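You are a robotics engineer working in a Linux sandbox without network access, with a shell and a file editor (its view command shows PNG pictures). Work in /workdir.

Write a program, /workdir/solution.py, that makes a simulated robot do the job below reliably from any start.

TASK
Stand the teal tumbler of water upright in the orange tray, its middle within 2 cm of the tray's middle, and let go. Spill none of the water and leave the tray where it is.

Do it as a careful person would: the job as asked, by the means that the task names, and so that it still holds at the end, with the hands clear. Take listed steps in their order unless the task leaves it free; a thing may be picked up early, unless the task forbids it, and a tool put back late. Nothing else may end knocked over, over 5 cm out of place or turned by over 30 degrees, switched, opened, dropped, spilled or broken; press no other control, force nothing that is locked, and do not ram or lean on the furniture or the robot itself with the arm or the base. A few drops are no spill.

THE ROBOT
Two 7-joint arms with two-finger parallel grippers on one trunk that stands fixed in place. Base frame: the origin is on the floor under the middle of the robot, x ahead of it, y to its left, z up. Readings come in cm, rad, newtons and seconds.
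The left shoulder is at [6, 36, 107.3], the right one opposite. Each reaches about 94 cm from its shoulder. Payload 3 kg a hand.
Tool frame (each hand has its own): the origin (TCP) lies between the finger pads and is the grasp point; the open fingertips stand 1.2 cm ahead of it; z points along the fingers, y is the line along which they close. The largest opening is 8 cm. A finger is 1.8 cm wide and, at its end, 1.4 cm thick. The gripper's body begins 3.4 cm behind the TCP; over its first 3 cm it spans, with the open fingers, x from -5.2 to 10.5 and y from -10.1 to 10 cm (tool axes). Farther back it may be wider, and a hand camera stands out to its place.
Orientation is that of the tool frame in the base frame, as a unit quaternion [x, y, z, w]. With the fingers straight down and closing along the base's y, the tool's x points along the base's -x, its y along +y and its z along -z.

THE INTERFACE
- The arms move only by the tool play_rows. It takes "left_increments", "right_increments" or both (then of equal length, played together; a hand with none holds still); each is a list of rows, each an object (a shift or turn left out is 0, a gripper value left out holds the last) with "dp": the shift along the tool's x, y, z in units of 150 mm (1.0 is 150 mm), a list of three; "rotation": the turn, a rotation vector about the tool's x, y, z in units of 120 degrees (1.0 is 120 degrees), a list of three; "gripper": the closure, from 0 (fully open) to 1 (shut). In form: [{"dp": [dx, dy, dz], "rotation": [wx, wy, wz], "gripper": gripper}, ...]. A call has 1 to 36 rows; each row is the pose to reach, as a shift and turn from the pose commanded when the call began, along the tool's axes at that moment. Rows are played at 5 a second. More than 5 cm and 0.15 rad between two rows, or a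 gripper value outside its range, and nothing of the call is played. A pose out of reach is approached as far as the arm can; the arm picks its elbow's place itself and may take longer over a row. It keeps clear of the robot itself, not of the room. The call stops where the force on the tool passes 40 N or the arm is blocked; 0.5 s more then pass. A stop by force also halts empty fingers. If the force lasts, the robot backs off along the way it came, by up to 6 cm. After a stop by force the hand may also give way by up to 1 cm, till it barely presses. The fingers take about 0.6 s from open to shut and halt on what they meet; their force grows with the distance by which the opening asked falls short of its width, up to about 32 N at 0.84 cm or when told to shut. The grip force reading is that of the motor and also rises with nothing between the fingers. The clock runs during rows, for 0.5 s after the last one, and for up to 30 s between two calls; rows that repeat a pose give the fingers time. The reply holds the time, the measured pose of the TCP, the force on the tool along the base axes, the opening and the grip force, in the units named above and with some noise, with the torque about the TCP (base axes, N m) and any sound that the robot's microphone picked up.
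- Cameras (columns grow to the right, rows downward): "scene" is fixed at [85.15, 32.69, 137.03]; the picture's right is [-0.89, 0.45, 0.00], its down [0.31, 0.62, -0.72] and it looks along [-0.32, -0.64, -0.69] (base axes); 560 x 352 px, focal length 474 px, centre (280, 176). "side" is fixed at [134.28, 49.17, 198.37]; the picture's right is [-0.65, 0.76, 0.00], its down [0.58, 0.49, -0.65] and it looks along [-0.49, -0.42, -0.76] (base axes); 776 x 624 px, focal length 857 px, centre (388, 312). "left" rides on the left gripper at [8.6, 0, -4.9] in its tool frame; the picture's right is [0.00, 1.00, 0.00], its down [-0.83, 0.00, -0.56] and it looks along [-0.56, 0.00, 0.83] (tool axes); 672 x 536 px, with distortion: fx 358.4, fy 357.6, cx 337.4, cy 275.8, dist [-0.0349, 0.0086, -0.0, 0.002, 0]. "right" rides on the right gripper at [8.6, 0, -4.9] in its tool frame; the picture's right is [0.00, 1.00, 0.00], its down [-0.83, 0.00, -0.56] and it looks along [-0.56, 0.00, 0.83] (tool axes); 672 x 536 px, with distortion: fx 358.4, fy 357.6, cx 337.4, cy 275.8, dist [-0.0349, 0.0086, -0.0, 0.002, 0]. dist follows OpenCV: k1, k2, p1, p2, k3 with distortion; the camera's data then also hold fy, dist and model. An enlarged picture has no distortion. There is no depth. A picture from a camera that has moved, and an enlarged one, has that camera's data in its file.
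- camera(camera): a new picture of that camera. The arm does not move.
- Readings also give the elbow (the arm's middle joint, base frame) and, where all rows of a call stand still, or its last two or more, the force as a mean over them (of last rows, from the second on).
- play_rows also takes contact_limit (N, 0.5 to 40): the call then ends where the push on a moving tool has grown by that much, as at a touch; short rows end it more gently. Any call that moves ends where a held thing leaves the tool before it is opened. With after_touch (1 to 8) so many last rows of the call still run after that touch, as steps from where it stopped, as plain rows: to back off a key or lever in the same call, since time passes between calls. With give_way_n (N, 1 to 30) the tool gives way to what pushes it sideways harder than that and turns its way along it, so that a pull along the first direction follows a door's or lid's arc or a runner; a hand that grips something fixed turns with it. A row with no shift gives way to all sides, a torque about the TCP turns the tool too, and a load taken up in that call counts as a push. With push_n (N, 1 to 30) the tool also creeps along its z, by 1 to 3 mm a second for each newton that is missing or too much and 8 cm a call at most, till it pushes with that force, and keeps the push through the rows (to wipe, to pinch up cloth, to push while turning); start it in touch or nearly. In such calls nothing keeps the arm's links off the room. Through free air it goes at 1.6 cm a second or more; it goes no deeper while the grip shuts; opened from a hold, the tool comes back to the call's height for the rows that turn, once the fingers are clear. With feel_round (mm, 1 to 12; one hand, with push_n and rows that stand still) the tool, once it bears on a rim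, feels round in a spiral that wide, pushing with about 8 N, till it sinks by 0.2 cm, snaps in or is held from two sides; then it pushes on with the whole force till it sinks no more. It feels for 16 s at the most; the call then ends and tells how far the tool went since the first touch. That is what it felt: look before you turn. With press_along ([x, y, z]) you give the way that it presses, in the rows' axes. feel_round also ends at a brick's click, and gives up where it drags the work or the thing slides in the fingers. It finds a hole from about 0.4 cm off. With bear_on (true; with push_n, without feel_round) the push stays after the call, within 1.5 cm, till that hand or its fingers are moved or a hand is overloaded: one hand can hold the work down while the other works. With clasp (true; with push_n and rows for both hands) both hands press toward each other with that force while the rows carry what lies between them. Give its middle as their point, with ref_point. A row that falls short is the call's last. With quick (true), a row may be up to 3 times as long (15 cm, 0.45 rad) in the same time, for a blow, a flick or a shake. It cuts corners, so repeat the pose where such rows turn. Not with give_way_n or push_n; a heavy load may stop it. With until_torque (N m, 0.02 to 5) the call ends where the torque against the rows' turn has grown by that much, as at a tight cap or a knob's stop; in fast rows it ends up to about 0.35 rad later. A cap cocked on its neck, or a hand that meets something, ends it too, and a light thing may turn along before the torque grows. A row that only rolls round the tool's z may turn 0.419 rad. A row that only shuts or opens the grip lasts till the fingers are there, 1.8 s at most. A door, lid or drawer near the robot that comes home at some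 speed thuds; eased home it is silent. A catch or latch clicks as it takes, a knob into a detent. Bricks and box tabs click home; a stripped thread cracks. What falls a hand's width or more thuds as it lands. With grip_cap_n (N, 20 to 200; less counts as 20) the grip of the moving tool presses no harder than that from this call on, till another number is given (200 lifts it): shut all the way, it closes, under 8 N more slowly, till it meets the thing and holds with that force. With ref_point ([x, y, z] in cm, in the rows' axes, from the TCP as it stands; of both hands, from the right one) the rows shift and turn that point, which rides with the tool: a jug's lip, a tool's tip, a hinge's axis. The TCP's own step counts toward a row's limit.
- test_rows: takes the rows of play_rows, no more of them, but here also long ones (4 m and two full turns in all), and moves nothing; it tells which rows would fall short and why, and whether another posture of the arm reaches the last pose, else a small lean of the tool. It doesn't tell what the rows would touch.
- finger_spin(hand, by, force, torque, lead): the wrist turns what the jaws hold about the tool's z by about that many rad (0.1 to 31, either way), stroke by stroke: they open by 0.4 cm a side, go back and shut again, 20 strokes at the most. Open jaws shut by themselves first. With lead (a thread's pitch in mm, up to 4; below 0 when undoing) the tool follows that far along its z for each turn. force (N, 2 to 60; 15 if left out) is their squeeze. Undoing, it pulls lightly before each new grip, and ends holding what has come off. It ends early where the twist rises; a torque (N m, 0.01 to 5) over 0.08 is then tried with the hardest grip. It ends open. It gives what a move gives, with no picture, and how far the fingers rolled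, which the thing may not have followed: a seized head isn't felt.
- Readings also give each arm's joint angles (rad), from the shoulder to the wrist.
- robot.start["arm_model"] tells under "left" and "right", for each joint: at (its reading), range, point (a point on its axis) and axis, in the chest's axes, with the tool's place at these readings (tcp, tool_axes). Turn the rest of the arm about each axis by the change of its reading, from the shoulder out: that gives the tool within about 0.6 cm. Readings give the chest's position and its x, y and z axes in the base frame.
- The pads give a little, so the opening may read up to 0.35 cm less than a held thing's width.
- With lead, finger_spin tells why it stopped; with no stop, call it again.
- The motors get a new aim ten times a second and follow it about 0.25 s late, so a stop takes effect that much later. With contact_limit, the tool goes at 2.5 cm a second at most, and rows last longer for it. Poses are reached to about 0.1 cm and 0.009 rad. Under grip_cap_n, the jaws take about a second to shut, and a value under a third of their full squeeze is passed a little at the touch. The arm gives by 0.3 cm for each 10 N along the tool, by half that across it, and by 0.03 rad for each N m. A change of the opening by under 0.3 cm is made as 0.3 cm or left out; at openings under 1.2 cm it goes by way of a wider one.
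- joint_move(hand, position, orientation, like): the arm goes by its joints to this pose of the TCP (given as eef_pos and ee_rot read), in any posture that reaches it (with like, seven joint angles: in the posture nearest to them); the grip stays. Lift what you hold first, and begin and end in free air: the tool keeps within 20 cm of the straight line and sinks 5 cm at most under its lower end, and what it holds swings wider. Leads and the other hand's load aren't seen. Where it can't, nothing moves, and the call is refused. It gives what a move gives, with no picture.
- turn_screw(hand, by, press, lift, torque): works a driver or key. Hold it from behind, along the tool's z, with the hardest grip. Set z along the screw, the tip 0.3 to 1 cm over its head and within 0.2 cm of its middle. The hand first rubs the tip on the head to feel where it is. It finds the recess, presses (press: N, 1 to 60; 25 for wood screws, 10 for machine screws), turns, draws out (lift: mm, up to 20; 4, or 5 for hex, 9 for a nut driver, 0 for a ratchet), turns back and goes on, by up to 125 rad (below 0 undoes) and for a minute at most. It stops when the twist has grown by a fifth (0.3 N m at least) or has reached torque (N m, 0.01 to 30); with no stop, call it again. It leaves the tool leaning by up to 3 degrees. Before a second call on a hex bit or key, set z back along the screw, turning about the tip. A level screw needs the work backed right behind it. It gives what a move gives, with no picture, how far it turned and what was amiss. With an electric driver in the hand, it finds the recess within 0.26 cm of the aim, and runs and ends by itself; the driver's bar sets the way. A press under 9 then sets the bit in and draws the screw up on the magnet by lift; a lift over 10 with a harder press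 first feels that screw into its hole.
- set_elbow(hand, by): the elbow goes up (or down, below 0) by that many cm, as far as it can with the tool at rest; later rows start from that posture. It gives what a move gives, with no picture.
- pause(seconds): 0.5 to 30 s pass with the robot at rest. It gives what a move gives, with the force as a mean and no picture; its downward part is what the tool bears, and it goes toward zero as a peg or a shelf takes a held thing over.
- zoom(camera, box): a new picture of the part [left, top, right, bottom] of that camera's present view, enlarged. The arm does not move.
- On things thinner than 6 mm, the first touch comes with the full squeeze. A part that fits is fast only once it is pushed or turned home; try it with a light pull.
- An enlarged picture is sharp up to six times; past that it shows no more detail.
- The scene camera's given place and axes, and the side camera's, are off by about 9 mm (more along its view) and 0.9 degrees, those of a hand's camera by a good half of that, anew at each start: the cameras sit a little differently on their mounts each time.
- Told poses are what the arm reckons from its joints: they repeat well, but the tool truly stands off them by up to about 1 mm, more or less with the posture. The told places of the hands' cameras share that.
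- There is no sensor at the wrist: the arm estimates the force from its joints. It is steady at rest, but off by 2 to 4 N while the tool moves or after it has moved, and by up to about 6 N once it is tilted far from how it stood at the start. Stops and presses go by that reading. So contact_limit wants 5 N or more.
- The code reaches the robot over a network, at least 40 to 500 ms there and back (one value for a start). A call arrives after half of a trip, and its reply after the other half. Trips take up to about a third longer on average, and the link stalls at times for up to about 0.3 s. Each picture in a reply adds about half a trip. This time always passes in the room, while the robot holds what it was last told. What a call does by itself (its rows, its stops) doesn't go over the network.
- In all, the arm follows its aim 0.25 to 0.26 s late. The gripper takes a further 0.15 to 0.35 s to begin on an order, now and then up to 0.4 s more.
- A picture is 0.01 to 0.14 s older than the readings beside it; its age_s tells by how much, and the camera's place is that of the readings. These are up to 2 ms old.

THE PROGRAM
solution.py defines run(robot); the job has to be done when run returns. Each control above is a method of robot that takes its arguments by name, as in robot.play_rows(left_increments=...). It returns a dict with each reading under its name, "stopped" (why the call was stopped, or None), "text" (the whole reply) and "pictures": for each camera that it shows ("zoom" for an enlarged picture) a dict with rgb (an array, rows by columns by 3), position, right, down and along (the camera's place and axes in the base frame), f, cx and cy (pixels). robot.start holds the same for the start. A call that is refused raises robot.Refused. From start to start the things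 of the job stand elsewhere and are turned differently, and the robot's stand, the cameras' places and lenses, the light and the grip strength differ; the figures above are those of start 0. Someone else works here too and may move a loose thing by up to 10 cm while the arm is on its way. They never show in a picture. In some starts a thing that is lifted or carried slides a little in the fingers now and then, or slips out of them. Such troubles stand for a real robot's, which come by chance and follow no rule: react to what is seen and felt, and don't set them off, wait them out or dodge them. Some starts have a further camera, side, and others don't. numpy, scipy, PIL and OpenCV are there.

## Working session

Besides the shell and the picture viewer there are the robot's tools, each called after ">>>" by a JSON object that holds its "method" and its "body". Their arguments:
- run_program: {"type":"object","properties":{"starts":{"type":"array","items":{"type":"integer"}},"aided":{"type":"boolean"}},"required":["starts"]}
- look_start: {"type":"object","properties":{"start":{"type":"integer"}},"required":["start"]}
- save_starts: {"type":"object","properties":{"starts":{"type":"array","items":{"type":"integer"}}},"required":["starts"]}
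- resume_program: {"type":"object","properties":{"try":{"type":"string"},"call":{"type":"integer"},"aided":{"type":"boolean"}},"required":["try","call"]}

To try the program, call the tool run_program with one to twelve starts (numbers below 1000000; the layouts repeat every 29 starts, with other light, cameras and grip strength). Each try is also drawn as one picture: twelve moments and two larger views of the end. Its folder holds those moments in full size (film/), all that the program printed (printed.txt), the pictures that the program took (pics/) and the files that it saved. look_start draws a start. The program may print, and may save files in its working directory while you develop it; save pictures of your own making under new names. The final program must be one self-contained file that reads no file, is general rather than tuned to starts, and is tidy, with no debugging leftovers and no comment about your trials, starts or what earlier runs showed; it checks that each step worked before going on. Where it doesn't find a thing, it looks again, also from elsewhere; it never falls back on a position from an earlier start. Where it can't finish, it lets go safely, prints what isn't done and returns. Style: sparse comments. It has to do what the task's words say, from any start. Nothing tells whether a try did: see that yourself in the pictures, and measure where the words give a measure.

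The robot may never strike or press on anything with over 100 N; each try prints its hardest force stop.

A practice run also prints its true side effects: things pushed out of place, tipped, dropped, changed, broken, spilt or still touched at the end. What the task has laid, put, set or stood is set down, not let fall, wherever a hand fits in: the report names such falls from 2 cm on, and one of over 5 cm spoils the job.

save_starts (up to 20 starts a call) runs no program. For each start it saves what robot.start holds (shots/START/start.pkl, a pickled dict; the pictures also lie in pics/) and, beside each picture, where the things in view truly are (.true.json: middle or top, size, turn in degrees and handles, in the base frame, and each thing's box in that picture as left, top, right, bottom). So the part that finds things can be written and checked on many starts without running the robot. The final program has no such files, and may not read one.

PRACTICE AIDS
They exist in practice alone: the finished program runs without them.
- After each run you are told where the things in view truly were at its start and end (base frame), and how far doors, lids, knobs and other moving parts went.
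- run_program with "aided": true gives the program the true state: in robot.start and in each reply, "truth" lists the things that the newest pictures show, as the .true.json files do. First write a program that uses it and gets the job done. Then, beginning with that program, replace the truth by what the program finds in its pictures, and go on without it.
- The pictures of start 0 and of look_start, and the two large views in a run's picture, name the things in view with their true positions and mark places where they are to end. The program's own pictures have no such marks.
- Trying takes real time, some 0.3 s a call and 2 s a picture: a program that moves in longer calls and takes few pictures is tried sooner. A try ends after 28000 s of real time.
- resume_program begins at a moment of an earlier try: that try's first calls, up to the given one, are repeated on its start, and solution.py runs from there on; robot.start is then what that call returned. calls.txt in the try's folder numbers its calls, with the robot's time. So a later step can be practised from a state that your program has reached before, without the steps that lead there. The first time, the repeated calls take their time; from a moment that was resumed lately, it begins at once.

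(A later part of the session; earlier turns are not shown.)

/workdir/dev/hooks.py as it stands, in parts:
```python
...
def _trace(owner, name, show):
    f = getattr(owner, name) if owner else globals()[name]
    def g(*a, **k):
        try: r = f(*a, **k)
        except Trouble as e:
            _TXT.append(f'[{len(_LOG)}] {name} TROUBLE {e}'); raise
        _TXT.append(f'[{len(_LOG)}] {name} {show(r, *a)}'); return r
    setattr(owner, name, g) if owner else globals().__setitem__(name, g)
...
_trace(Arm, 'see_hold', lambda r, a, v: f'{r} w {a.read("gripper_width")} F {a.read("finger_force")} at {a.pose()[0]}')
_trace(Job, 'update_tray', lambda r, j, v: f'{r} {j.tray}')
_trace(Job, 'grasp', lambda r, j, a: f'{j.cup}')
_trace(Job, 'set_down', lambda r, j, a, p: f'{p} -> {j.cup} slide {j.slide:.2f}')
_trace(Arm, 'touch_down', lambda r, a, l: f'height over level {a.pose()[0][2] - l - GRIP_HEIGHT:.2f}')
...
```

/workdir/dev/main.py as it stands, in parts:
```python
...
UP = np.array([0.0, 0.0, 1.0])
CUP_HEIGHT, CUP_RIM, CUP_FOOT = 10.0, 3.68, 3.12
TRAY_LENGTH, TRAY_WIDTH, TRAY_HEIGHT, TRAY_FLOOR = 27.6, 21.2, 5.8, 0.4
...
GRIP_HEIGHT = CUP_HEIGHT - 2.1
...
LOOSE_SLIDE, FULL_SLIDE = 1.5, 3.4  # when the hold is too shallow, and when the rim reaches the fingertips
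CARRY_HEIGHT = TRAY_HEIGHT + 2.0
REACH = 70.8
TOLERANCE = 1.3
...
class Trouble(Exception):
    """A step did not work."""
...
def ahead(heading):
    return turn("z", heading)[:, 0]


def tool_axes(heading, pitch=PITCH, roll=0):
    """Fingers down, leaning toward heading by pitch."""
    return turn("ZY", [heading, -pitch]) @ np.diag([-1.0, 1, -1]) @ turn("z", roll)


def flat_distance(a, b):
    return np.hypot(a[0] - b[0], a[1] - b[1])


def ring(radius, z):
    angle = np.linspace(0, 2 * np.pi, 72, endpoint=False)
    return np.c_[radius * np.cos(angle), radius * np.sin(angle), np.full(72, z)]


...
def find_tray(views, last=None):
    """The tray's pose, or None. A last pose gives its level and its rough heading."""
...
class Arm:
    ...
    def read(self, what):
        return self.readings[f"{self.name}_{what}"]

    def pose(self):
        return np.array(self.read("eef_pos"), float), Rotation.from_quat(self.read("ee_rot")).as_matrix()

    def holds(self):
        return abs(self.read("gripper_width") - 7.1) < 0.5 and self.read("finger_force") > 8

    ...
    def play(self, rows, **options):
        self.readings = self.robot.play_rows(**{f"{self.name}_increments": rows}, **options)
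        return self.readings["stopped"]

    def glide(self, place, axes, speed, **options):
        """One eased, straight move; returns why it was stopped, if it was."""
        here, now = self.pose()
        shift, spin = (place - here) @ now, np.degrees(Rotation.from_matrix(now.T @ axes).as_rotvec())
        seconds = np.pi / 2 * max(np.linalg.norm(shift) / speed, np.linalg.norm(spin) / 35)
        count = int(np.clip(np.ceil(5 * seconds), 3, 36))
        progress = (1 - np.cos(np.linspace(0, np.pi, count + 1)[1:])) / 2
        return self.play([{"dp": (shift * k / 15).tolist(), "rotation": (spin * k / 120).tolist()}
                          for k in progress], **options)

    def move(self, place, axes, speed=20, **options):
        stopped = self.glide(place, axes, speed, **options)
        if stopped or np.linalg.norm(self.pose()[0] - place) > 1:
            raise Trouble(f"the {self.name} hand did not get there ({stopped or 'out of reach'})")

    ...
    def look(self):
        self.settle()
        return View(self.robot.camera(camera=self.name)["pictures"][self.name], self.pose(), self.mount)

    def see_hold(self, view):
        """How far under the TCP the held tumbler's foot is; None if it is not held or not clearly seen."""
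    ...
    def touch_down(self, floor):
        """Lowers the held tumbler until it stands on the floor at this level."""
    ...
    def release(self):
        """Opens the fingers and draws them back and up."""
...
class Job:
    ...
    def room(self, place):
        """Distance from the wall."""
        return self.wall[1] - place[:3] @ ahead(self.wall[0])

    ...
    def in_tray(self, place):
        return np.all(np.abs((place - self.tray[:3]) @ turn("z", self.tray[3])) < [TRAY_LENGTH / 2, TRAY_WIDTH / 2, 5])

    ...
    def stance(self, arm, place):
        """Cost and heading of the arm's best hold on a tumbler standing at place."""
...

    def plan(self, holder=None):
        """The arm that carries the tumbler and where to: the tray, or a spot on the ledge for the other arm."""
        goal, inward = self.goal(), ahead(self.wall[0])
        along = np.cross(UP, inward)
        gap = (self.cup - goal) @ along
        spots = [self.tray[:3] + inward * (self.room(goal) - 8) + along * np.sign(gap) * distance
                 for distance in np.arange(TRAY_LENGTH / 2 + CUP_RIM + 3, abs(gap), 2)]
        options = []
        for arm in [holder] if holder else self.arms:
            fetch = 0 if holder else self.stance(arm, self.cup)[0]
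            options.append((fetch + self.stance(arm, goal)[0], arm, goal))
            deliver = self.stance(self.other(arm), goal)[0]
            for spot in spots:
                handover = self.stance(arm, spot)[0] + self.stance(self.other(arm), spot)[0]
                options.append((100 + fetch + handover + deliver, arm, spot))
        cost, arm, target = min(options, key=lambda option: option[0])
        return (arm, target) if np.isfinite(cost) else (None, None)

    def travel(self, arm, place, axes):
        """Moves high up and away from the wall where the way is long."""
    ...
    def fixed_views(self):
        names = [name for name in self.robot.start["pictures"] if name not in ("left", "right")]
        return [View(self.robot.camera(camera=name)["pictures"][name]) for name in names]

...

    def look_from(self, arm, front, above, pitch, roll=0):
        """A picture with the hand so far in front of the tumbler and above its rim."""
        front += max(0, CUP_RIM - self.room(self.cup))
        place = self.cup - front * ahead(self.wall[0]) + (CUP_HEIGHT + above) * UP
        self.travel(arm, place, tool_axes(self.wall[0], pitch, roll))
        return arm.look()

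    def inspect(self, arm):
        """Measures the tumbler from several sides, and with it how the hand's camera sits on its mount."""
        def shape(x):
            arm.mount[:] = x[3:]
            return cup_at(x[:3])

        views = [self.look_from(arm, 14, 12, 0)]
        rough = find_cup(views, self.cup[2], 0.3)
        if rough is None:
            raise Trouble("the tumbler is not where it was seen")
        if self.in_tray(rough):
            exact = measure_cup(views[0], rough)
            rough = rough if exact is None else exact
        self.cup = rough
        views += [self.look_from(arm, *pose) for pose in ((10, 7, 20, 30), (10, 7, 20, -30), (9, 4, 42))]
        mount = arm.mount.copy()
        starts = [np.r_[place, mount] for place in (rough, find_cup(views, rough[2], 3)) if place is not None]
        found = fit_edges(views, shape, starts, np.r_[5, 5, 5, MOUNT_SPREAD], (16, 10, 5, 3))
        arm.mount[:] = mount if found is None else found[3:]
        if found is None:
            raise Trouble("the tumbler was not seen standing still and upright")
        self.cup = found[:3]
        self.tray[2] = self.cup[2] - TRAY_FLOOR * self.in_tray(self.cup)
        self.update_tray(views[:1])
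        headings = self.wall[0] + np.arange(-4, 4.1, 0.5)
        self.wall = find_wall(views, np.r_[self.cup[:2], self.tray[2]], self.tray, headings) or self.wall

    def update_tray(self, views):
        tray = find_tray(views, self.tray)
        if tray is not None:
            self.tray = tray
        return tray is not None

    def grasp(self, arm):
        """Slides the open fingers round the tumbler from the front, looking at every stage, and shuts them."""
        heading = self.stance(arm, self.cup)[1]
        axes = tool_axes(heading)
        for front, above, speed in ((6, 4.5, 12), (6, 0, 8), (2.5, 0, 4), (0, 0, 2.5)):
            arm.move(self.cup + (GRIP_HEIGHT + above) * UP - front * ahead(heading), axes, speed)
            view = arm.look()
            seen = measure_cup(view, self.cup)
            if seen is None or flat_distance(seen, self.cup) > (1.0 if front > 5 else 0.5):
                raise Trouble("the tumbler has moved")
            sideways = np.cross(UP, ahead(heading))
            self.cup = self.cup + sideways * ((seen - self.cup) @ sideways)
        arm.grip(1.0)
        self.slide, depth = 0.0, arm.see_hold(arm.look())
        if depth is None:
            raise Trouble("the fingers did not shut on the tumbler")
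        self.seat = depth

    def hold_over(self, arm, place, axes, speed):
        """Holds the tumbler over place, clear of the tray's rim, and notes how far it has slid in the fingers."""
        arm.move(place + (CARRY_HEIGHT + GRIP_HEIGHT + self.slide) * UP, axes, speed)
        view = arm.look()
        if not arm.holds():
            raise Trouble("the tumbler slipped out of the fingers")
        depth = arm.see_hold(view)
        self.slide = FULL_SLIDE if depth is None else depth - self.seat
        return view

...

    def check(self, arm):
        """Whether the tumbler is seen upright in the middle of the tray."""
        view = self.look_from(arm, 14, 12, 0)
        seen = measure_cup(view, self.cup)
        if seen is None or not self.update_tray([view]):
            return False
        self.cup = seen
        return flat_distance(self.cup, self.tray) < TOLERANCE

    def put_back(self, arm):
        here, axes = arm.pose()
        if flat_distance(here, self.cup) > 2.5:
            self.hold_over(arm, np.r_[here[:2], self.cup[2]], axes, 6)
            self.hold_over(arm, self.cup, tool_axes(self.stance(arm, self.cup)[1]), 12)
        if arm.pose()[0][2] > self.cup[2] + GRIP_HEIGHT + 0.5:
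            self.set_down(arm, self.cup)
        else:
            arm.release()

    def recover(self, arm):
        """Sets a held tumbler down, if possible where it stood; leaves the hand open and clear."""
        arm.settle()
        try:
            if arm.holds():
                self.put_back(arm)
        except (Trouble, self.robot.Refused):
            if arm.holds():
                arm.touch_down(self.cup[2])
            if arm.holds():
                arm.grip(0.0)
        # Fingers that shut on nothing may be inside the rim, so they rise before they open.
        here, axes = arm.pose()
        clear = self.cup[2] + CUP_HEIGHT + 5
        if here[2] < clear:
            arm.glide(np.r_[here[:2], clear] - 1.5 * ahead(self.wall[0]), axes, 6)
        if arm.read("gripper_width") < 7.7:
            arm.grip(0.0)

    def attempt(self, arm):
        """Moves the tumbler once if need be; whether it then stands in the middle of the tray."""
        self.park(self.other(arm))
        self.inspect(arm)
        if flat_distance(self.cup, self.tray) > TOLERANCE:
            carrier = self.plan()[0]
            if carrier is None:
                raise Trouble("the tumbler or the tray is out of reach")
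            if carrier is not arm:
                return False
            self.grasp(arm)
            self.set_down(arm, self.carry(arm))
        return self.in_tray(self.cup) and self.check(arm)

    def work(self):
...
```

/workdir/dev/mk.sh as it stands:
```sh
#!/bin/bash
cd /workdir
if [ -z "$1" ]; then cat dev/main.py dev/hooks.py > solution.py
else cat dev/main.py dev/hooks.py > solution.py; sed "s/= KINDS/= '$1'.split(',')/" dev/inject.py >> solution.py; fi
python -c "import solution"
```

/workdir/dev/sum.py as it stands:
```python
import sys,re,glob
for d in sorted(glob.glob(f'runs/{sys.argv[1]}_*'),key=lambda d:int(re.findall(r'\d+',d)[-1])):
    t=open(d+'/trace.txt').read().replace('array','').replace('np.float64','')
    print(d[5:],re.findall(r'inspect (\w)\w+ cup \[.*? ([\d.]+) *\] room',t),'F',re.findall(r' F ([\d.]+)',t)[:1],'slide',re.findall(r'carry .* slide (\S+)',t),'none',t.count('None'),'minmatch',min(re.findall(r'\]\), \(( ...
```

```bash
cd /workdir; cp dev/main.py dev/main_v4.py; python - <<'E'
s=open('dev/main.py').read()
def rep(a,b):
    global s
    assert s.count(a)==1,(s.count(a),a)
    s=s.replace(a,b)
def block(a,b,new):
    global s
    i=s.index(a); j=s.index(b,i); s=s[:i]+new+s[j:]
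rep("CARRY_HEIGHT = TRAY_HEIGHT + 2.0\n","""CARRY_HEIGHT = 4.0  # a fall from here spills nothing and ends clear of the fingers
CROSSING_HEIGHT = TRAY_HEIGHT + 2.0
BESIDE_TRAY = TRAY_LENGTH / 2 + CUP_RIM + 3.5
""")
rep('''def ring(radius, z):''','''def ease(share):
    return (1 - np.cos(np.pi * np.clip(share, 0, 1))) / 2


def ring(radius, z):''')
block("    def glide(self, place, axes, speed, **options):","    def move(self",'''    def glide(self, place, axes, speed, hop=0, **options):
        """One eased move, straight or with a hop so high; returns why it was stopped, if it was."""
        here, now = self.pose()
        spin = np.degrees(Rotation.from_matrix(now.T @ axes).as_rotvec())
        seconds = np.pi / 2 * max(np.linalg.norm(place - here) / speed, np.linalg.norm(spin) / 35)
        count = int(np.clip(np.ceil(5 * seconds), 3, 33))
        rows = []
        for row in range(-2 if hop else 1, count + 1):
            progress = ease(row / count)
            rise = hop * (ease((row + 3) / 5) - ease((row / count - 0.65) / 0.35))
            shift = ((place - here) * progress + rise * UP) @ now
            rows.append({"dp": (shift / 15).tolist(), "rotation": (spin * progress / 120).tolist()})
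        return self.play(rows, **options)

''')
block("    def plan(self, holder=None):","        options = []\n        for arm in [holder]",'''    def ledge_spots(self):
        """Free places on the ledge, from beside the tray to the tumbler."""
        inward = ahead(self.wall[0])
        along = np.cross(UP, inward)
        gap = (self.cup - self.tray[:3]) @ along
        return [self.tray[:3] + inward * (self.room(self.tray) - 8) + along * np.sign(gap) * distance
                for distance in np.arange(BESIDE_TRAY, max(abs(gap), BESIDE_TRAY + 1), 2)]

    def plan(self, holder=None):
        """The arm that carries the tumbler and where to: the tray, or a spot on the ledge for the other arm."""
        goal = self.goal()
''')
rep("            for spot in spots:\n","            for spot in self.ledge_spots():\n")
block("    def look_from(self","    def inspect(self",'''    def look_from(self, arm, place, front, above, pitch, roll=0):
        """A picture with the hand so far in front of a tumbler at place, and above its rim."""
        front += max(0, CUP_RIM - self.room(place))
        place = place - front * ahead(self.wall[0]) + (CUP_HEIGHT + above) * UP
        self.travel(arm, place, tool_axes(self.wall[0], pitch, roll))
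        return arm.look()

''')
rep('''        views = [self.look_from(arm, 14, 12, 0)]
''','''        reaches_tray = np.isfinite(self.stance(arm, self.goal())[0])
        tray_views = [self.look_from(arm, self.goal(), 14, 12, 0)] if reaches_tray else []
        views = [self.look_from(arm, self.cup, 14, 12, 0)]
''')
rep('''"""Measures the tumbler from several sides, and with it how the hand's camera sits on its mount."""''','''"""Measures the tray, the tumbler from several sides, and how the hand's camera sits on its mount."""''')
rep("self.look_from(arm, *pose)","self.look_from(arm, self.cup, *pose)")
rep("        self.update_tray(views[:1])\n","""        if reaches_tray and not self.update_tray(tray_views):
            raise Trouble("the tray is not where it was seen")
""")
block("    def update_tray(self, views):","    def grasp(self",'''    def update_tray(self, views, slack=0):
        """Whether the tray is seen. Its known pose is kept where the views agree with it to within slack."""
        tray = find_tray(views, self.tray)
        if tray is not None and flat_distance(tray, self.tray) >= slack:
            self.tray = tray
        return tray is not None

''')
block("    def hold_over(self","    def check(self",'''    def bring(self, arm, place, hop=0):
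        """Carries the tumbler to over place; there looks at the hold and at the tray."""
        axes = tool_axes(self.stance(arm, place)[1])
        arm.move(place + (CARRY_HEIGHT + GRIP_HEIGHT + self.slide) * UP, axes, 15, hop=hop)
        self.cup = place
        view = arm.look()
        if not arm.holds():
            raise Trouble("the tumbler slipped out of the fingers")
        depth = arm.see_hold(view)
        self.slide = FULL_SLIDE if depth is None else depth - self.seat
        if not self.update_tray([view], 1.2):
            self.update_tray(self.fixed_views(), 3)

    def carry(self, arm):
        """Takes the tumbler to over its target, or as far as the hold stays sound."""
        self.update_tray(self.fixed_views(), 3)
        off_wall = max(0, CUP_RIM + 1.5 - self.room(self.cup)) * ahead(self.wall[0])
        arm.shift(CARRY_HEIGHT * UP - off_wall, 7)
        for _ in range(6):
            target, beside = self.plan(arm)[1], self.ledge_spots()[0]
            if target is None:
                raise Trouble("the tray is out of reach")
            if self.in_tray(self.cup) == self.in_tray(target):
                self.bring(arm, target)
            elif flat_distance(self.cup, beside) > 0.3 and self.in_tray(target):
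                self.bring(arm, beside)
            elif self.in_tray(target):
                self.bring(arm, target, CROSSING_HEIGHT - CARRY_HEIGHT + self.slide)
            else:
                raise Trouble("the middle of the tray is out of reach")
            if self.slide > LOOSE_SLIDE or not self.in_tray(target) or flat_distance(self.cup, self.tray) < 0.3:
                return
        raise Trouble("the tray does not stay in one place")

    def set_down(self, arm):
        standing = self.cup + GRIP_HEIGHT * UP
        stopped = arm.glide(standing + (self.slide + 1.2) * UP, arm.pose()[1], 6, contact_limit=12)
        if stopped and arm.pose()[0][2] > standing[2] + FULL_SLIDE + 1:
            raise Trouble(f"the tumbler did not get down ({stopped})")
        arm.touch_down(self.cup[2])
        if not arm.holds():
            raise Trouble("the tumbler slipped out of the fingers")
        arm.release()

''')
rep("view = self.look_from(arm, 14, 12, 0)","view = self.look_from(arm, self.cup, 14, 12, 0)")
block("    def put_back(self","    def recover(self",'''    def put_back(self, arm):
        here, axes = arm.pose()
        if flat_distance(here, self.cup) > 2.5:
            top = self.tray[2] + CROSSING_HEIGHT + GRIP_HEIGHT + self.slide
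            arm.move(np.r_[here[:2], top], axes, 6)
            arm.move(np.r_[self.cup[:2], top], tool_axes(self.stance(arm, self.cup)[1]), 12)
        if arm.pose()[0][2] > self.cup[2] + GRIP_HEIGHT + 0.5:
            self.set_down(arm)
        else:
            arm.release()

''')
rep('"""Sets a held tumbler down, if possible where it stood; leaves the hand open and clear."""','"""Sets a held tumbler down, if possible at its last halt; leaves the hand open and clear."""')
rep("            self.set_down(arm, self.carry(arm))\n","            self.carry(arm)\n            self.set_down(arm)\n")
open('dev/main.py','w').write(s)
h=open('dev/hooks.py').read()
h=h.replace("lambda r, j, a, p: f'{p} -> {j.cup} slide","lambda r, j, a: f'{j.cup} slide").replace("_trace(Job, 'update_tray', lambda r, j, v: f'{r} {j.tray}')","_trace(None, 'find_tray', lambda r, v, l=None: f'{len(v)} {r}' + ('' if l is None or r is None else f' dev {flat_distance(r, l):.2f}'))\n_trace(Job, 'bring', lambda r, j, a, *p: f'{j.cup} slide {j.slide:.2f}')")
open('dev/hooks.py','w').write(h)
t=open('dev/sum.py').read().replace("'none',","'dev',re.findall(r'dev (\\S+)',t),'none',").replace("print(d[5:],","print(*[str(x).replace(\"'\",'') for x in (d[5:],").replace("if 'TROUBLE' in l])","if 'TROUBLE' in l])])")
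open('dev/sum.py','w').write(t)
E
awk 'length>120{print FILENAME": "FNR": "length}' dev/main.py; dev/mk.sh
```

```text
(no output)
```

>>> {"method": "run_program", "body": {"starts": [102,109,112,4,7,19]}}

```text
start 102: the program ran to its end; ended at 308 s after 256 calls; force stops 0; side effects: tumbler tipped; tumbler was dropped, not set down; teal tumbler was let fall 7 cm into its place; picture: runs/015_start102/film.png
truly, at the start (base frame, cm): teal tumbler middle [76.2, 12.4, 70.1], turned 169.0 degrees; tray top [69.0, 35.2, 65.5], turned -91.0 degrees; flush knob middle [76.5, 12.2, 104.4], slid to -0.0 (shut 0.0, open 0.8); orange tray middle [69.0, 35.2, 68.0], turned -91.0 degrees; tap lever middle [70.0, 80.0, 110.1], turned to 0.0 degrees (shut 0.0, open 90.0)
truly, at the end (base frame, cm): teal tumbler middle [71.0, 28.6, 68.9], turned 178.0 degrees; tray top [69.0, 35.1, 65.5], turned -91.0 degrees; orange tray middle [69.0, 35.1, 68.0], turned -91.0 degrees; washer inlet knob middle [73.2, -43.5, 100.0], turned to 0.0 degrees (shut 0.0, open 90.0); flush knob middle [76.5, 12.2, 104.4], slid to -0.0 (shut 0.0, open 0.8); toilet lid middle [35.4, 12.9, 44.6], turned to -0.0 degrees (shut 0.0, open 98.0); toilet seat middle [37.3, 12.9, 43.0], turned to -0.0 degrees (shut 0.0, open 96.0)
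truly, parts that move: flush knob slides from 0 (shut) to 8 (open) mm: -0 at the start, -0 to -0 on the way, -0 at the end; tap lever turns from 0 (shut) to 90 (open) degrees: 0 at the start, 0 to 0 on the way, 0 at the end; angle valve knob turns from 0 (shut) to 90 (open) degrees: 0 at the start, 0 to 0 on the way, 0 at the end; hand spray lever turns from 0 (shut) to 8 (open) degrees: -0 at the start, -0 to -0 on the way, -0 at the end; toilet seat turns from 0 (shut) to 96 (open) degrees: -0 at the start, -0 to -0 on the way, -0 at the end; washer inlet knob turns from 0 (shut) to 90 (open) degrees: 0 at the start, 0 to 0 on the way, 0 at the end; toilet lid turns from 0 (shut) to 98 (open) degrees: -0 at the start, -0 to -0 on the way, -0 at the end
Setback: the left hand did not get there (stopped in row 11 (left hand): the held thing left the tool; the commanded pose is now the measured one)
Setback: the tumbler was not seen standing still and upright
Setback: the tumbler was not seen standing still and upright
Setback: the tumbler was not seen standing still and upright
Setback: the tumbler was not seen standing still and upright
Setback: the tumbler was not seen standing still and upright
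Setback: the tumbler was not seen standing still and upright
Setback: the tumbler was not seen standing still and upright
Setback: the tumbler was not seen standing still and upright
Setback: the tumbler was not seen standing still and upright
Not done: the tumbler is not known to stand in the middle of the tray; no attempt is left

start 109: the program ran to its end; ended at 68 s after 48 calls; force stops 0; side effects: none; picture: runs/015_start109/film.png
truly, at the start (base frame, cm): teal tumbler middle [73.9, 2.5, 70.1], turned 168.0 degrees; tray top [68.9, 40.3, 65.5], turned -91.0 degrees; orange tray middle [68.9, 40.3, 68.0], turned -91.0 degrees; flush knob middle [76.5, 17.2, 104.4], slid to -0.0 (shut 0.0, open 0.8); inlet hose middle [73.7, -36.5, 60.9]
truly, at the end (base frame, cm): teal tumbler middle [69.1, 40.3, 70.5], turned 168.0 degrees; tray top [69.0, 40.3, 65.5], turned -91.0 degrees; orange tray middle [69.0, 40.3, 68.0], turned -91.0 degrees; washer inlet knob middle [73.2, -38.5, 100.0], turned to 0.0 degrees (shut 0.0, open 90.0); flush knob middle [76.5, 17.2, 104.4], slid to -0.0 (shut 0.0, open 0.8); hand spray lever middle [62.9, 48.8, 47.3], turned to -0.0 degrees (shut 0.0, open 8.0); angle valve knob middle [58.9, 43.2, 45.9], turned to 0.0 degrees (shut 0.0, open 90.0); chrome hand spray middle [60.1, 48.8, 45.1], turned -90.0 degrees
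truly, parts that move: flush knob slides from 0 (shut) to 8 (open) mm: -0 at the start, -0 to -0 on the way, -0 at the end; hand spray lever turns from 0 (shut) to 8 (open) degrees: -0 at the start, -0 to -0 on the way, -0 at the end; angle valve knob turns from 0 (shut) to 90 (open) degrees: 0 at the start, 0 to 0 on the way, 0 at the end; washer inlet knob turns from 0 (shut) to 90 (open) degrees: 0 at the start, 0 to 0 on the way, 0 at the end
Done: the tumbler stands in the middle of the tray.

start 112: the program ran to its end; ended at 85 s after 48 calls; force stops 0; side effects: none; picture: runs/015_start112/film.png
truly, at the start (base frame, cm): teal tumbler middle [76.2, -1.9, 70.1], turned -6.0 degrees; tray top [68.9, 35.3, 65.5], turned -91.0 degrees; orange tray middle [68.9, 35.3, 68.0], turned -91.0 degrees; flush knob middle [76.5, 12.2, 104.4], slid to -0.0 (shut 0.0, open 0.8); inlet hose middle [73.7, -41.5, 60.9]; hand spray lever middle [62.9, 43.8, 47.3], turned to -0.0 degrees (shut 0.0, open 8.0); angle valve knob middle [58.9, 38.2, 45.9], turned to 0.0 degrees (shut 0.0, open 90.0); chrome hand spray middle [60.1, 43.8, 45.1], turned -90.0 degrees
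truly, at the end (base frame, cm): teal tumbler middle [69.1, 35.5, 70.5], turned -5.0 degrees; tray top [69.0, 35.3, 65.5], turned -91.0 degrees; orange tray middle [69.0, 35.3, 68.0], turned -91.0 degrees; flush knob middle [76.5, 12.2, 104.4], slid to -0.0 (shut 0.0, open 0.8); hand spray lever middle [62.9, 43.8, 47.3], turned to -0.0 degrees (shut 0.0, open 8.0); angle valve knob middle [58.9, 38.2, 45.9], turned to 0.0 degrees (shut 0.0, open 90.0); chrome hand spray middle [60.1, 43.8, 45.1], turned -90.0 degrees
truly, parts that move: flush knob slides from 0 (shut) to 8 (open) mm: -0 at the start, -0 to -0 on the way, -0 at the end; hand spray lever turns from 0 (shut) to 8 (open) degrees: -0 at the start, -0 to -0 on the way, -0 at the end; angle valve knob turns from 0 (shut) to 90 (open) degrees: 0 at the start, 0 to 0 on the way, 0 at the end
Done: the tumbler stands in the middle of the tray.

start 4: the program ran to its end; ended at 143 s after 84 calls; force stops 0; side effects: none; picture: runs/015_start4/film.png
truly, at the start (base frame, cm): teal tumbler middle [75.7, -13.4, 70.1], turned -115.0 degrees; tray top [69.0, 30.2, 65.5], turned -91.0 degrees; washer lid middle [42.2, -73.0, 62.4], turned to -0.0 degrees (shut 0.0, open 104.0); washer inlet knob middle [73.2, -48.5, 100.0], turned to 0.0 degrees (shut 0.0, open 90.0); wash timer middle [70.1, -69.2, 64.1], turned to 0.0 degrees (shut 0.0, open 270.0); orange tray middle [69.0, 30.2, 68.0], turned -91.0 degrees; flush knob middle [76.5, 7.2, 104.4], slid to -0.0 (shut 0.0, open 0.8); drain dial middle [70.1, -85.0, 64.1], turned to 0.0 degrees (shut 0.0, open 60.0); inlet hose middle [73.7, -46.5, 60.9]
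truly, at the end (base frame, cm): teal tumbler middle [69.0, 30.2, 70.5], turned -114.0 degrees; tray top [69.0, 30.2, 65.5], turned -91.0 degrees; orange tray middle [69.0, 30.2, 68.0], turned -91.0 degrees; washer inlet knob middle [73.2, -48.5, 100.0], turned to 0.0 degrees (shut 0.0, open 90.0); flush knob middle [76.5, 7.2, 104.4], slid to -0.0 (shut 0.0, open 0.8); hand spray lever middle [62.9, 38.8, 47.3], turned to -0.0 degrees (shut 0.0, open 8.0); angle valve knob middle [58.9, 33.2, 45.9], turned to 0.0 degrees (shut 0.0, open 90.0); chrome hand spray middle [60.1, 38.8, 45.1], turned -90.0 degrees
truly, parts that move: washer lid turns from 0 (shut) to 104 (open) degrees: -0 at the start, -0 to -0 on the way, -0 at the end; washer inlet knob turns from 0 (shut) to 90 (open) degrees: 0 at the start, 0 to 0 on the way, 0 at the end; wash timer turns from 0 (shut) to 270 (open) degrees: 0 at the start, 0 to 0 on the way, 0 at the end; flush knob slides from 0 (shut) to 8 (open) mm: -0 at the start, -0 to -0 on the way, -0 at the end; drain dial turns from 0 (shut) to 60 (open) degrees: 0 at the start, 0 to 0 on the way, 0 at the end; angle valve knob turns from 0 (shut) to 90 (open) degrees: 0 at the start, 0 to 0 on the way, 0 at the end; hand spray lever turns from 0 (shut) to 8 (open) degrees: -0 at the start, -0 to -0 on the way, -0 at the end; toilet lid turns from 0 (shut) to 98 (open) degrees: -0 at the start, -0 to -0 on the way, -0 at the end
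Done: the tumbler stands in the middle of the tray.

start 7: the program ran to its end; ended at 88 s after 49 calls; force stops 0; side effects: none; picture: runs/015_start7/film.png
truly, at the start (base frame, cm): teal tumbler middle [58.1, -32.4, 70.1], turned -125.0 degrees; tray top [83.1, -5.9, 65.5], turned 52.0 degrees; flush knob middle [69.8, -31.3, 104.4], slid to -0.0 (shut 0.0, open 0.8); orange tray middle [83.1, -5.9, 68.0], turned 52.0 degrees
truly, at the end (base frame, cm): teal tumbler middle [83.2, -5.7, 70.5], turned -105.0 degrees; tray top [83.1, -5.9, 65.5], turned 52.0 degrees; orange tray middle [83.1, -5.9, 68.0], turned 52.0 degrees; flush knob middle [69.8, -31.3, 104.4], slid to -0.0 (shut 0.0, open 0.8); hand spray lever middle [82.5, 0.7, 47.3], turned to -0.0 degrees (shut 0.0, open 8.0); chrome hand spray middle [80.5, 2.6, 45.1], turned -135.0 degrees; angle valve knob middle [75.7, -0.4, 45.9], turned to 0.0 degrees (shut 0.0, open 90.0)
truly, parts that move: flush knob slides from 0 (shut) to 8 (open) mm: -0 at the start, -0 to -0 on the way, -0 at the end; hand spray lever turns from 0 (shut) to 8 (open) degrees: -0 at the start, -0 to -0 on the way, -0 at the end; angle valve knob turns from 0 (shut) to 90 (open) degrees: 0 at the start, 0 to 0 on the way, 0 at the end; toilet lid turns from 0 (shut) to 98 (open) degrees: -0 at the start, -0 to -0 on the way, -0 at the end; toilet seat turns from 0 (shut) to 96 (open) degrees: -0 at the start, -0 to -0 on the way, -0 at the end
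Done: the tumbler stands in the middle of the tray.

start 19: the program ran to its end; ended at 78 s after 49 calls; force stops 0; side effects: none; picture: runs/015_start19/film.png
truly, at the start (base frame, cm): teal tumbler middle [54.2, -36.8, 70.1], turned 76.0 degrees; tray top [80.8, -9.7, 65.5], turned -136.0 degrees; flush knob middle [69.8, -31.3, 104.4], slid to -0.0 (shut 0.0, open 0.8); orange tray middle [80.8, -9.7, 68.0], turned -136.0 degrees
truly, at the end (base frame, cm): teal tumbler middle [80.8, -9.6, 70.5], turned 76.0 degrees; tray top [80.8, -9.7, 65.5], turned -136.0 degrees; orange tray middle [80.8, -9.7, 68.0], turned -136.0 degrees; flush knob middle [69.8, -31.3, 104.4], slid to -0.0 (shut 0.0, open 0.8); hand spray lever middle [82.5, 0.7, 47.3], turned to -0.0 degrees (shut 0.0, open 8.0); angle valve knob middle [75.7, -0.4, 45.9], turned to 0.0 degrees (shut 0.0, open 90.0); chrome hand spray middle [80.5, 2.6, 45.1], turned -135.0 degrees
truly, parts that move: flush knob slides from 0 (shut) to 8 (open) mm: -0 at the start, -0 to -0 on the way, -0 at the end; angle valve knob turns from 0 (shut) to 90 (open) degrees: 0 at the start, 0 to 0 on the way, 0 at the end; hand spray lever turns from 0 (shut) to 8 (open) degrees: -0 at the start, -0 to -0 on the way, -0 at the end; toilet seat turns from 0 (shut) to 96 (open) degrees: -0 at the start, -0 to -0 on the way, -0 at the end; toilet lid turns from 0 (shut) to 98 (open) degrees: -0 at the start, -0 to -0 on the way, -0 at the end
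Done: the tumbler stands in the middle of the tray.
```

```bash
cd /workdir; python dev/sum.py 015; ls runs/015_start102; cat runs/015_start102/trace.txt | head -80
```

```text
015_start4 [(r, 65.31), (l, 65.23)] F [17.8] slide [0.01, -0.01] dev [0.82, 0.72, 1.13, 1.58, 0.30, 0.12] none 2 minmatch 0.84 touch [-0.02, -0.00] off [0.10] []
015_start7 [(r, 65.12)] F [16.8] slide [0.05] dev [0.39, 0.49, 0.61, 0.74, 0.04] none 1 minmatch 0.87 touch [0.01] off [0.02] []
015_start19 [(r, 65.2)] F [16.9] slide [-0.01] dev [0.87, 0.22, 1.19, 0.19, 0.04] none 1 minmatch 0.88 touch [-0.01] off [0.06] []
015_start102 [(l, 65.35)] F [18.4] slide [] dev [0.56, 0.97, 0.28] none 9 minmatch 0.85 touch [] off [] [[40] bring TROUBLE the left hand did not get there (stopped , [40] carry TROUBLE the left hand did not get there (stopped , [64] inspect TROUBLE the tumbler was not seen standing still, [87] inspect TROUBLE the tumbler was not seen standing still, [110] inspect TROUBLE the tumbler was not seen standing stil, [133] inspect TROUBLE the tumbler was not seen standing stil, [156] inspect TROUBLE the tumbler was not seen standing stil, [179] inspect TROUBLE the tumbler was not seen standing stil, [202] inspect TROUBLE the tumbler was not seen standing stil, [225] inspect TROUBLE the tumbler was not seen standing stil, [248] inspect TROUBLE the tumbler was not seen standing stil]
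015_start109 [(l, 65.28)] F [20.6] slide [-0.04] dev [0.70, 1.29, 1.04, 0.18, 0.03] none 1 minmatch 0.88 touch [0.00] off [0.10] []
015_start112 [(l, 65.36)] F [19.0] slide [0.04] dev [0.29, 0.22, 0.16, 0.35, 0.03] none 1 minmatch 0.84 touch [0.11] off [0.21] []
calls.txt
film
film.png
log.pkl
pics
printed.txt
solution.py
trace.txt
[0] find_tray 4 [68.92 34.8  65.16 89.74]
[0] survey cup [76.08 11.73 65.3 ] tray [68.92 34.8  65.16 89.74] wall [-0.21 80.09]
[0] plan left [68.92 34.8  65.56] [ 0.   -0.21] [ 0.   -0.21]
[18] find_tray 1 [68.94 35.35 65.34 89.77] dev 0.56
[18] inspect left cup [76.17 12.42 65.35] room 3.8 tray [68.94 35.35 65.34 89.77] wall [-0.21 79.96] mount [-0.05  0.26  0.03 -0.23  0.11 -0.17]
[18] plan left [68.94 35.35 65.74] [ 0.   -0.21] [ 0.   -0.21]
[21] measure_cup (array([0.02, 0.03, 0.01]), np.float64(0.91))
[24] measure_cup (array([ 0.13, -0.02, -0.03]), np.float64(0.85))
[27] measure_cup (array([ 0.08,  0.02, -0.01]), np.float64(0.9))
[30] measure_cup (array([0.07, 0.  , 0.05]), np.float64(0.95))
   hold [ 0.08  0.08  7.92 -0.03 -0.32]
[33] see_hold 7.916171326736941 w 7.25 F 18.4 at [76.15 12.46 73.28]
[33] grasp [76.17 12.45 65.35]
[35] find_tray 2 [68.51 34.49 65.34 88.74] dev 0.97
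[36] plan left [68.94 35.35 65.74] [ 0.   -0.21] [ 0.   -0.21]
   hold [ 0.09  0.08  7.91 -0.11  0.24]
[39] see_hold 7.913761261474582 w 7.25 F 18.7 at [71.97 14.38 77.27]
[39] find_tray 1 [69.01 35.62 65.34 88.49] dev 0.28
[39] bring [72.01 14.36 65.34] slide -0.00
[39] plan left [68.94 35.35 65.74] [ 0.   -0.21] [ 0.   -0.21]
   call 40 stopped: stopped in row 11 (left hand): the held thing left the tool; the commanded pose is now the
[40] bring TROUBLE the left hand did not get there (stopped in row 11 (left hand): the held thing left the tool; the commanded pose is now the measured one)
[40] carry TROUBLE the left hand did not get there (stopped in row 11 (left hand): the held thing left the tool; the commanded pose is now the measured one)
[42] recover [69.86 29.16 81.37]
[48] find_tray 4 [68.57 35.17 65.53 89.27]
[48] survey cup [67.18 28.94 64.88] tray [68.57 35.17 65.53 89.27] wall [-0.21 79.96]
[48] plan left [68.57 35.17 65.93] [ 0.   -0.21] [ 0.   -0.21]
[55] measure_cup None
[64] inspect TROUBLE the tumbler was not seen standing still and upright
[66] recover [54.59 28.78 80.13]
[72] find_tray 4 [68.78 35.09 65.34 89.14]
[72] survey cup [68.58 29.67 64.57] tray [68.78 35.09 65.34 89.14] wall [-0.21 79.96]
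[72] plan left [68.78 35.09 65.74] [ 0.   -0.21] [ 0.   -0.21]
[78] measure_cup None
[87] inspect TROUBLE the tumbler was not seen standing still and upright
[89] recover [55.1  28.95 79.92]
[95] find_tray 4 [68.77 35.1  65.41 89.27]
[95] survey cup [68.28 29.46 64.54] tray [68.77 35.1  65.41 89.27] wall [-0.21 79.96]
[95] plan left [68.77 35.1  65.81] [ 0.   -0.21] [ 0.   -0.21]
[101] measure_cup None
[110] inspect TROUBLE the tumbler was not seen standing still and upright
[112] recover [55.24 28.74 79.79]
[118] find_tray 4 [68.79 35.08 65.4  89.24]
[118] survey cup [68.23 29.38 64.5 ] tray [68.79 35.08 65.4  89.24] wall [-0.21 79.96]
[118] plan left [68.79 35.08 65.8 ] [ 0.   -0.21] [ 0.   -0.21]
[124] measure_cup None
[133] inspect TROUBLE the tumbler was not seen standing still and upright
[135] recover [55.13 28.82 79.86]
[141] find_tray 4 [68.74 35.1  65.49 89.28]
[141] survey cup [68.14 29.34 64.57] tray [68.74 35.1  65.49 89.28] wall [-0.21 79.96]
[141] plan left [68.74 35.1  65.89] [ 0.   -0.21] [ 0.   -0.21]
[147] measure_cup None
[156] inspect TROUBLE the tumbler was not seen standing still and upright
[158] recover [55.06 28.97 79.81]
[164] find_tray 4 [68.74 35.15 65.42 89.28]
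[164] survey cup [68.14 29.4  64.53] tray [68.74 35.15 65.42 89.28] wall [-0.21 79.96]
[164] plan left [68.74 35.15 65.82] [ 0.   -0.21] [ 0.   -0.21]
[170] measure_cup None
[179] inspect TROUBLE the tumbler was not seen standing still and upright
[181] recover [55.15 28.9  79.8 ]
[187] find_tray 4 [68.74 35.15 65.43 89.24]
[187] survey cup [68.15 29.39 64.54] tray [68.74 35.15 65.43 89.24] wall [-0.21 79.96]
[187] plan left [68.74 35.15 65.83] [ 0.   -0.21] [ 0.   -0.21]
[193] measure_cup None
[202] inspect TROUBLE the tumbler was not seen standing still and upright
[204] recover [55.13 28.82 79.81]
[210] find_tray 4 [68.77 35.13 65.4  89.33]
[210] survey cup [68.14 29.38 64.51] tray [68.77 35.13 65.4  89.33] wall [-0.21 79.96]
[210] plan left [68.77 35.13 65.8 ] [ 0.   -0.21] [ 0.   -0.21]
[216] measure_cup None
[225] inspect TROUBLE the tumbler was not seen standing still and upright
[227] recover [55.23 28.85 79.81]
[233] find_tray 4 [68.73 35.15 65.45 89.34]
[233] survey cup [68.28 29.54 64.61] tray [68.73 35.15 65.45 89.34] wall [-0.21 79.96]
[233] plan left [68.73 35.15 65.85] [ 0.   -0.21] [ 0.   -0.21]
[239] measure_cup None
[248] inspect TROUBLE the tumbler was not seen standing still and upright
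[250] recover [55.57 29.05 79.8 ]
[256] find_tray 4 [68.73 35.12 65.45 89.22]
[256] survey cup [68.19 29.43 64.58] tray [68.73 35.12 65.45 89.22] wall [-0.21 79.96]
```

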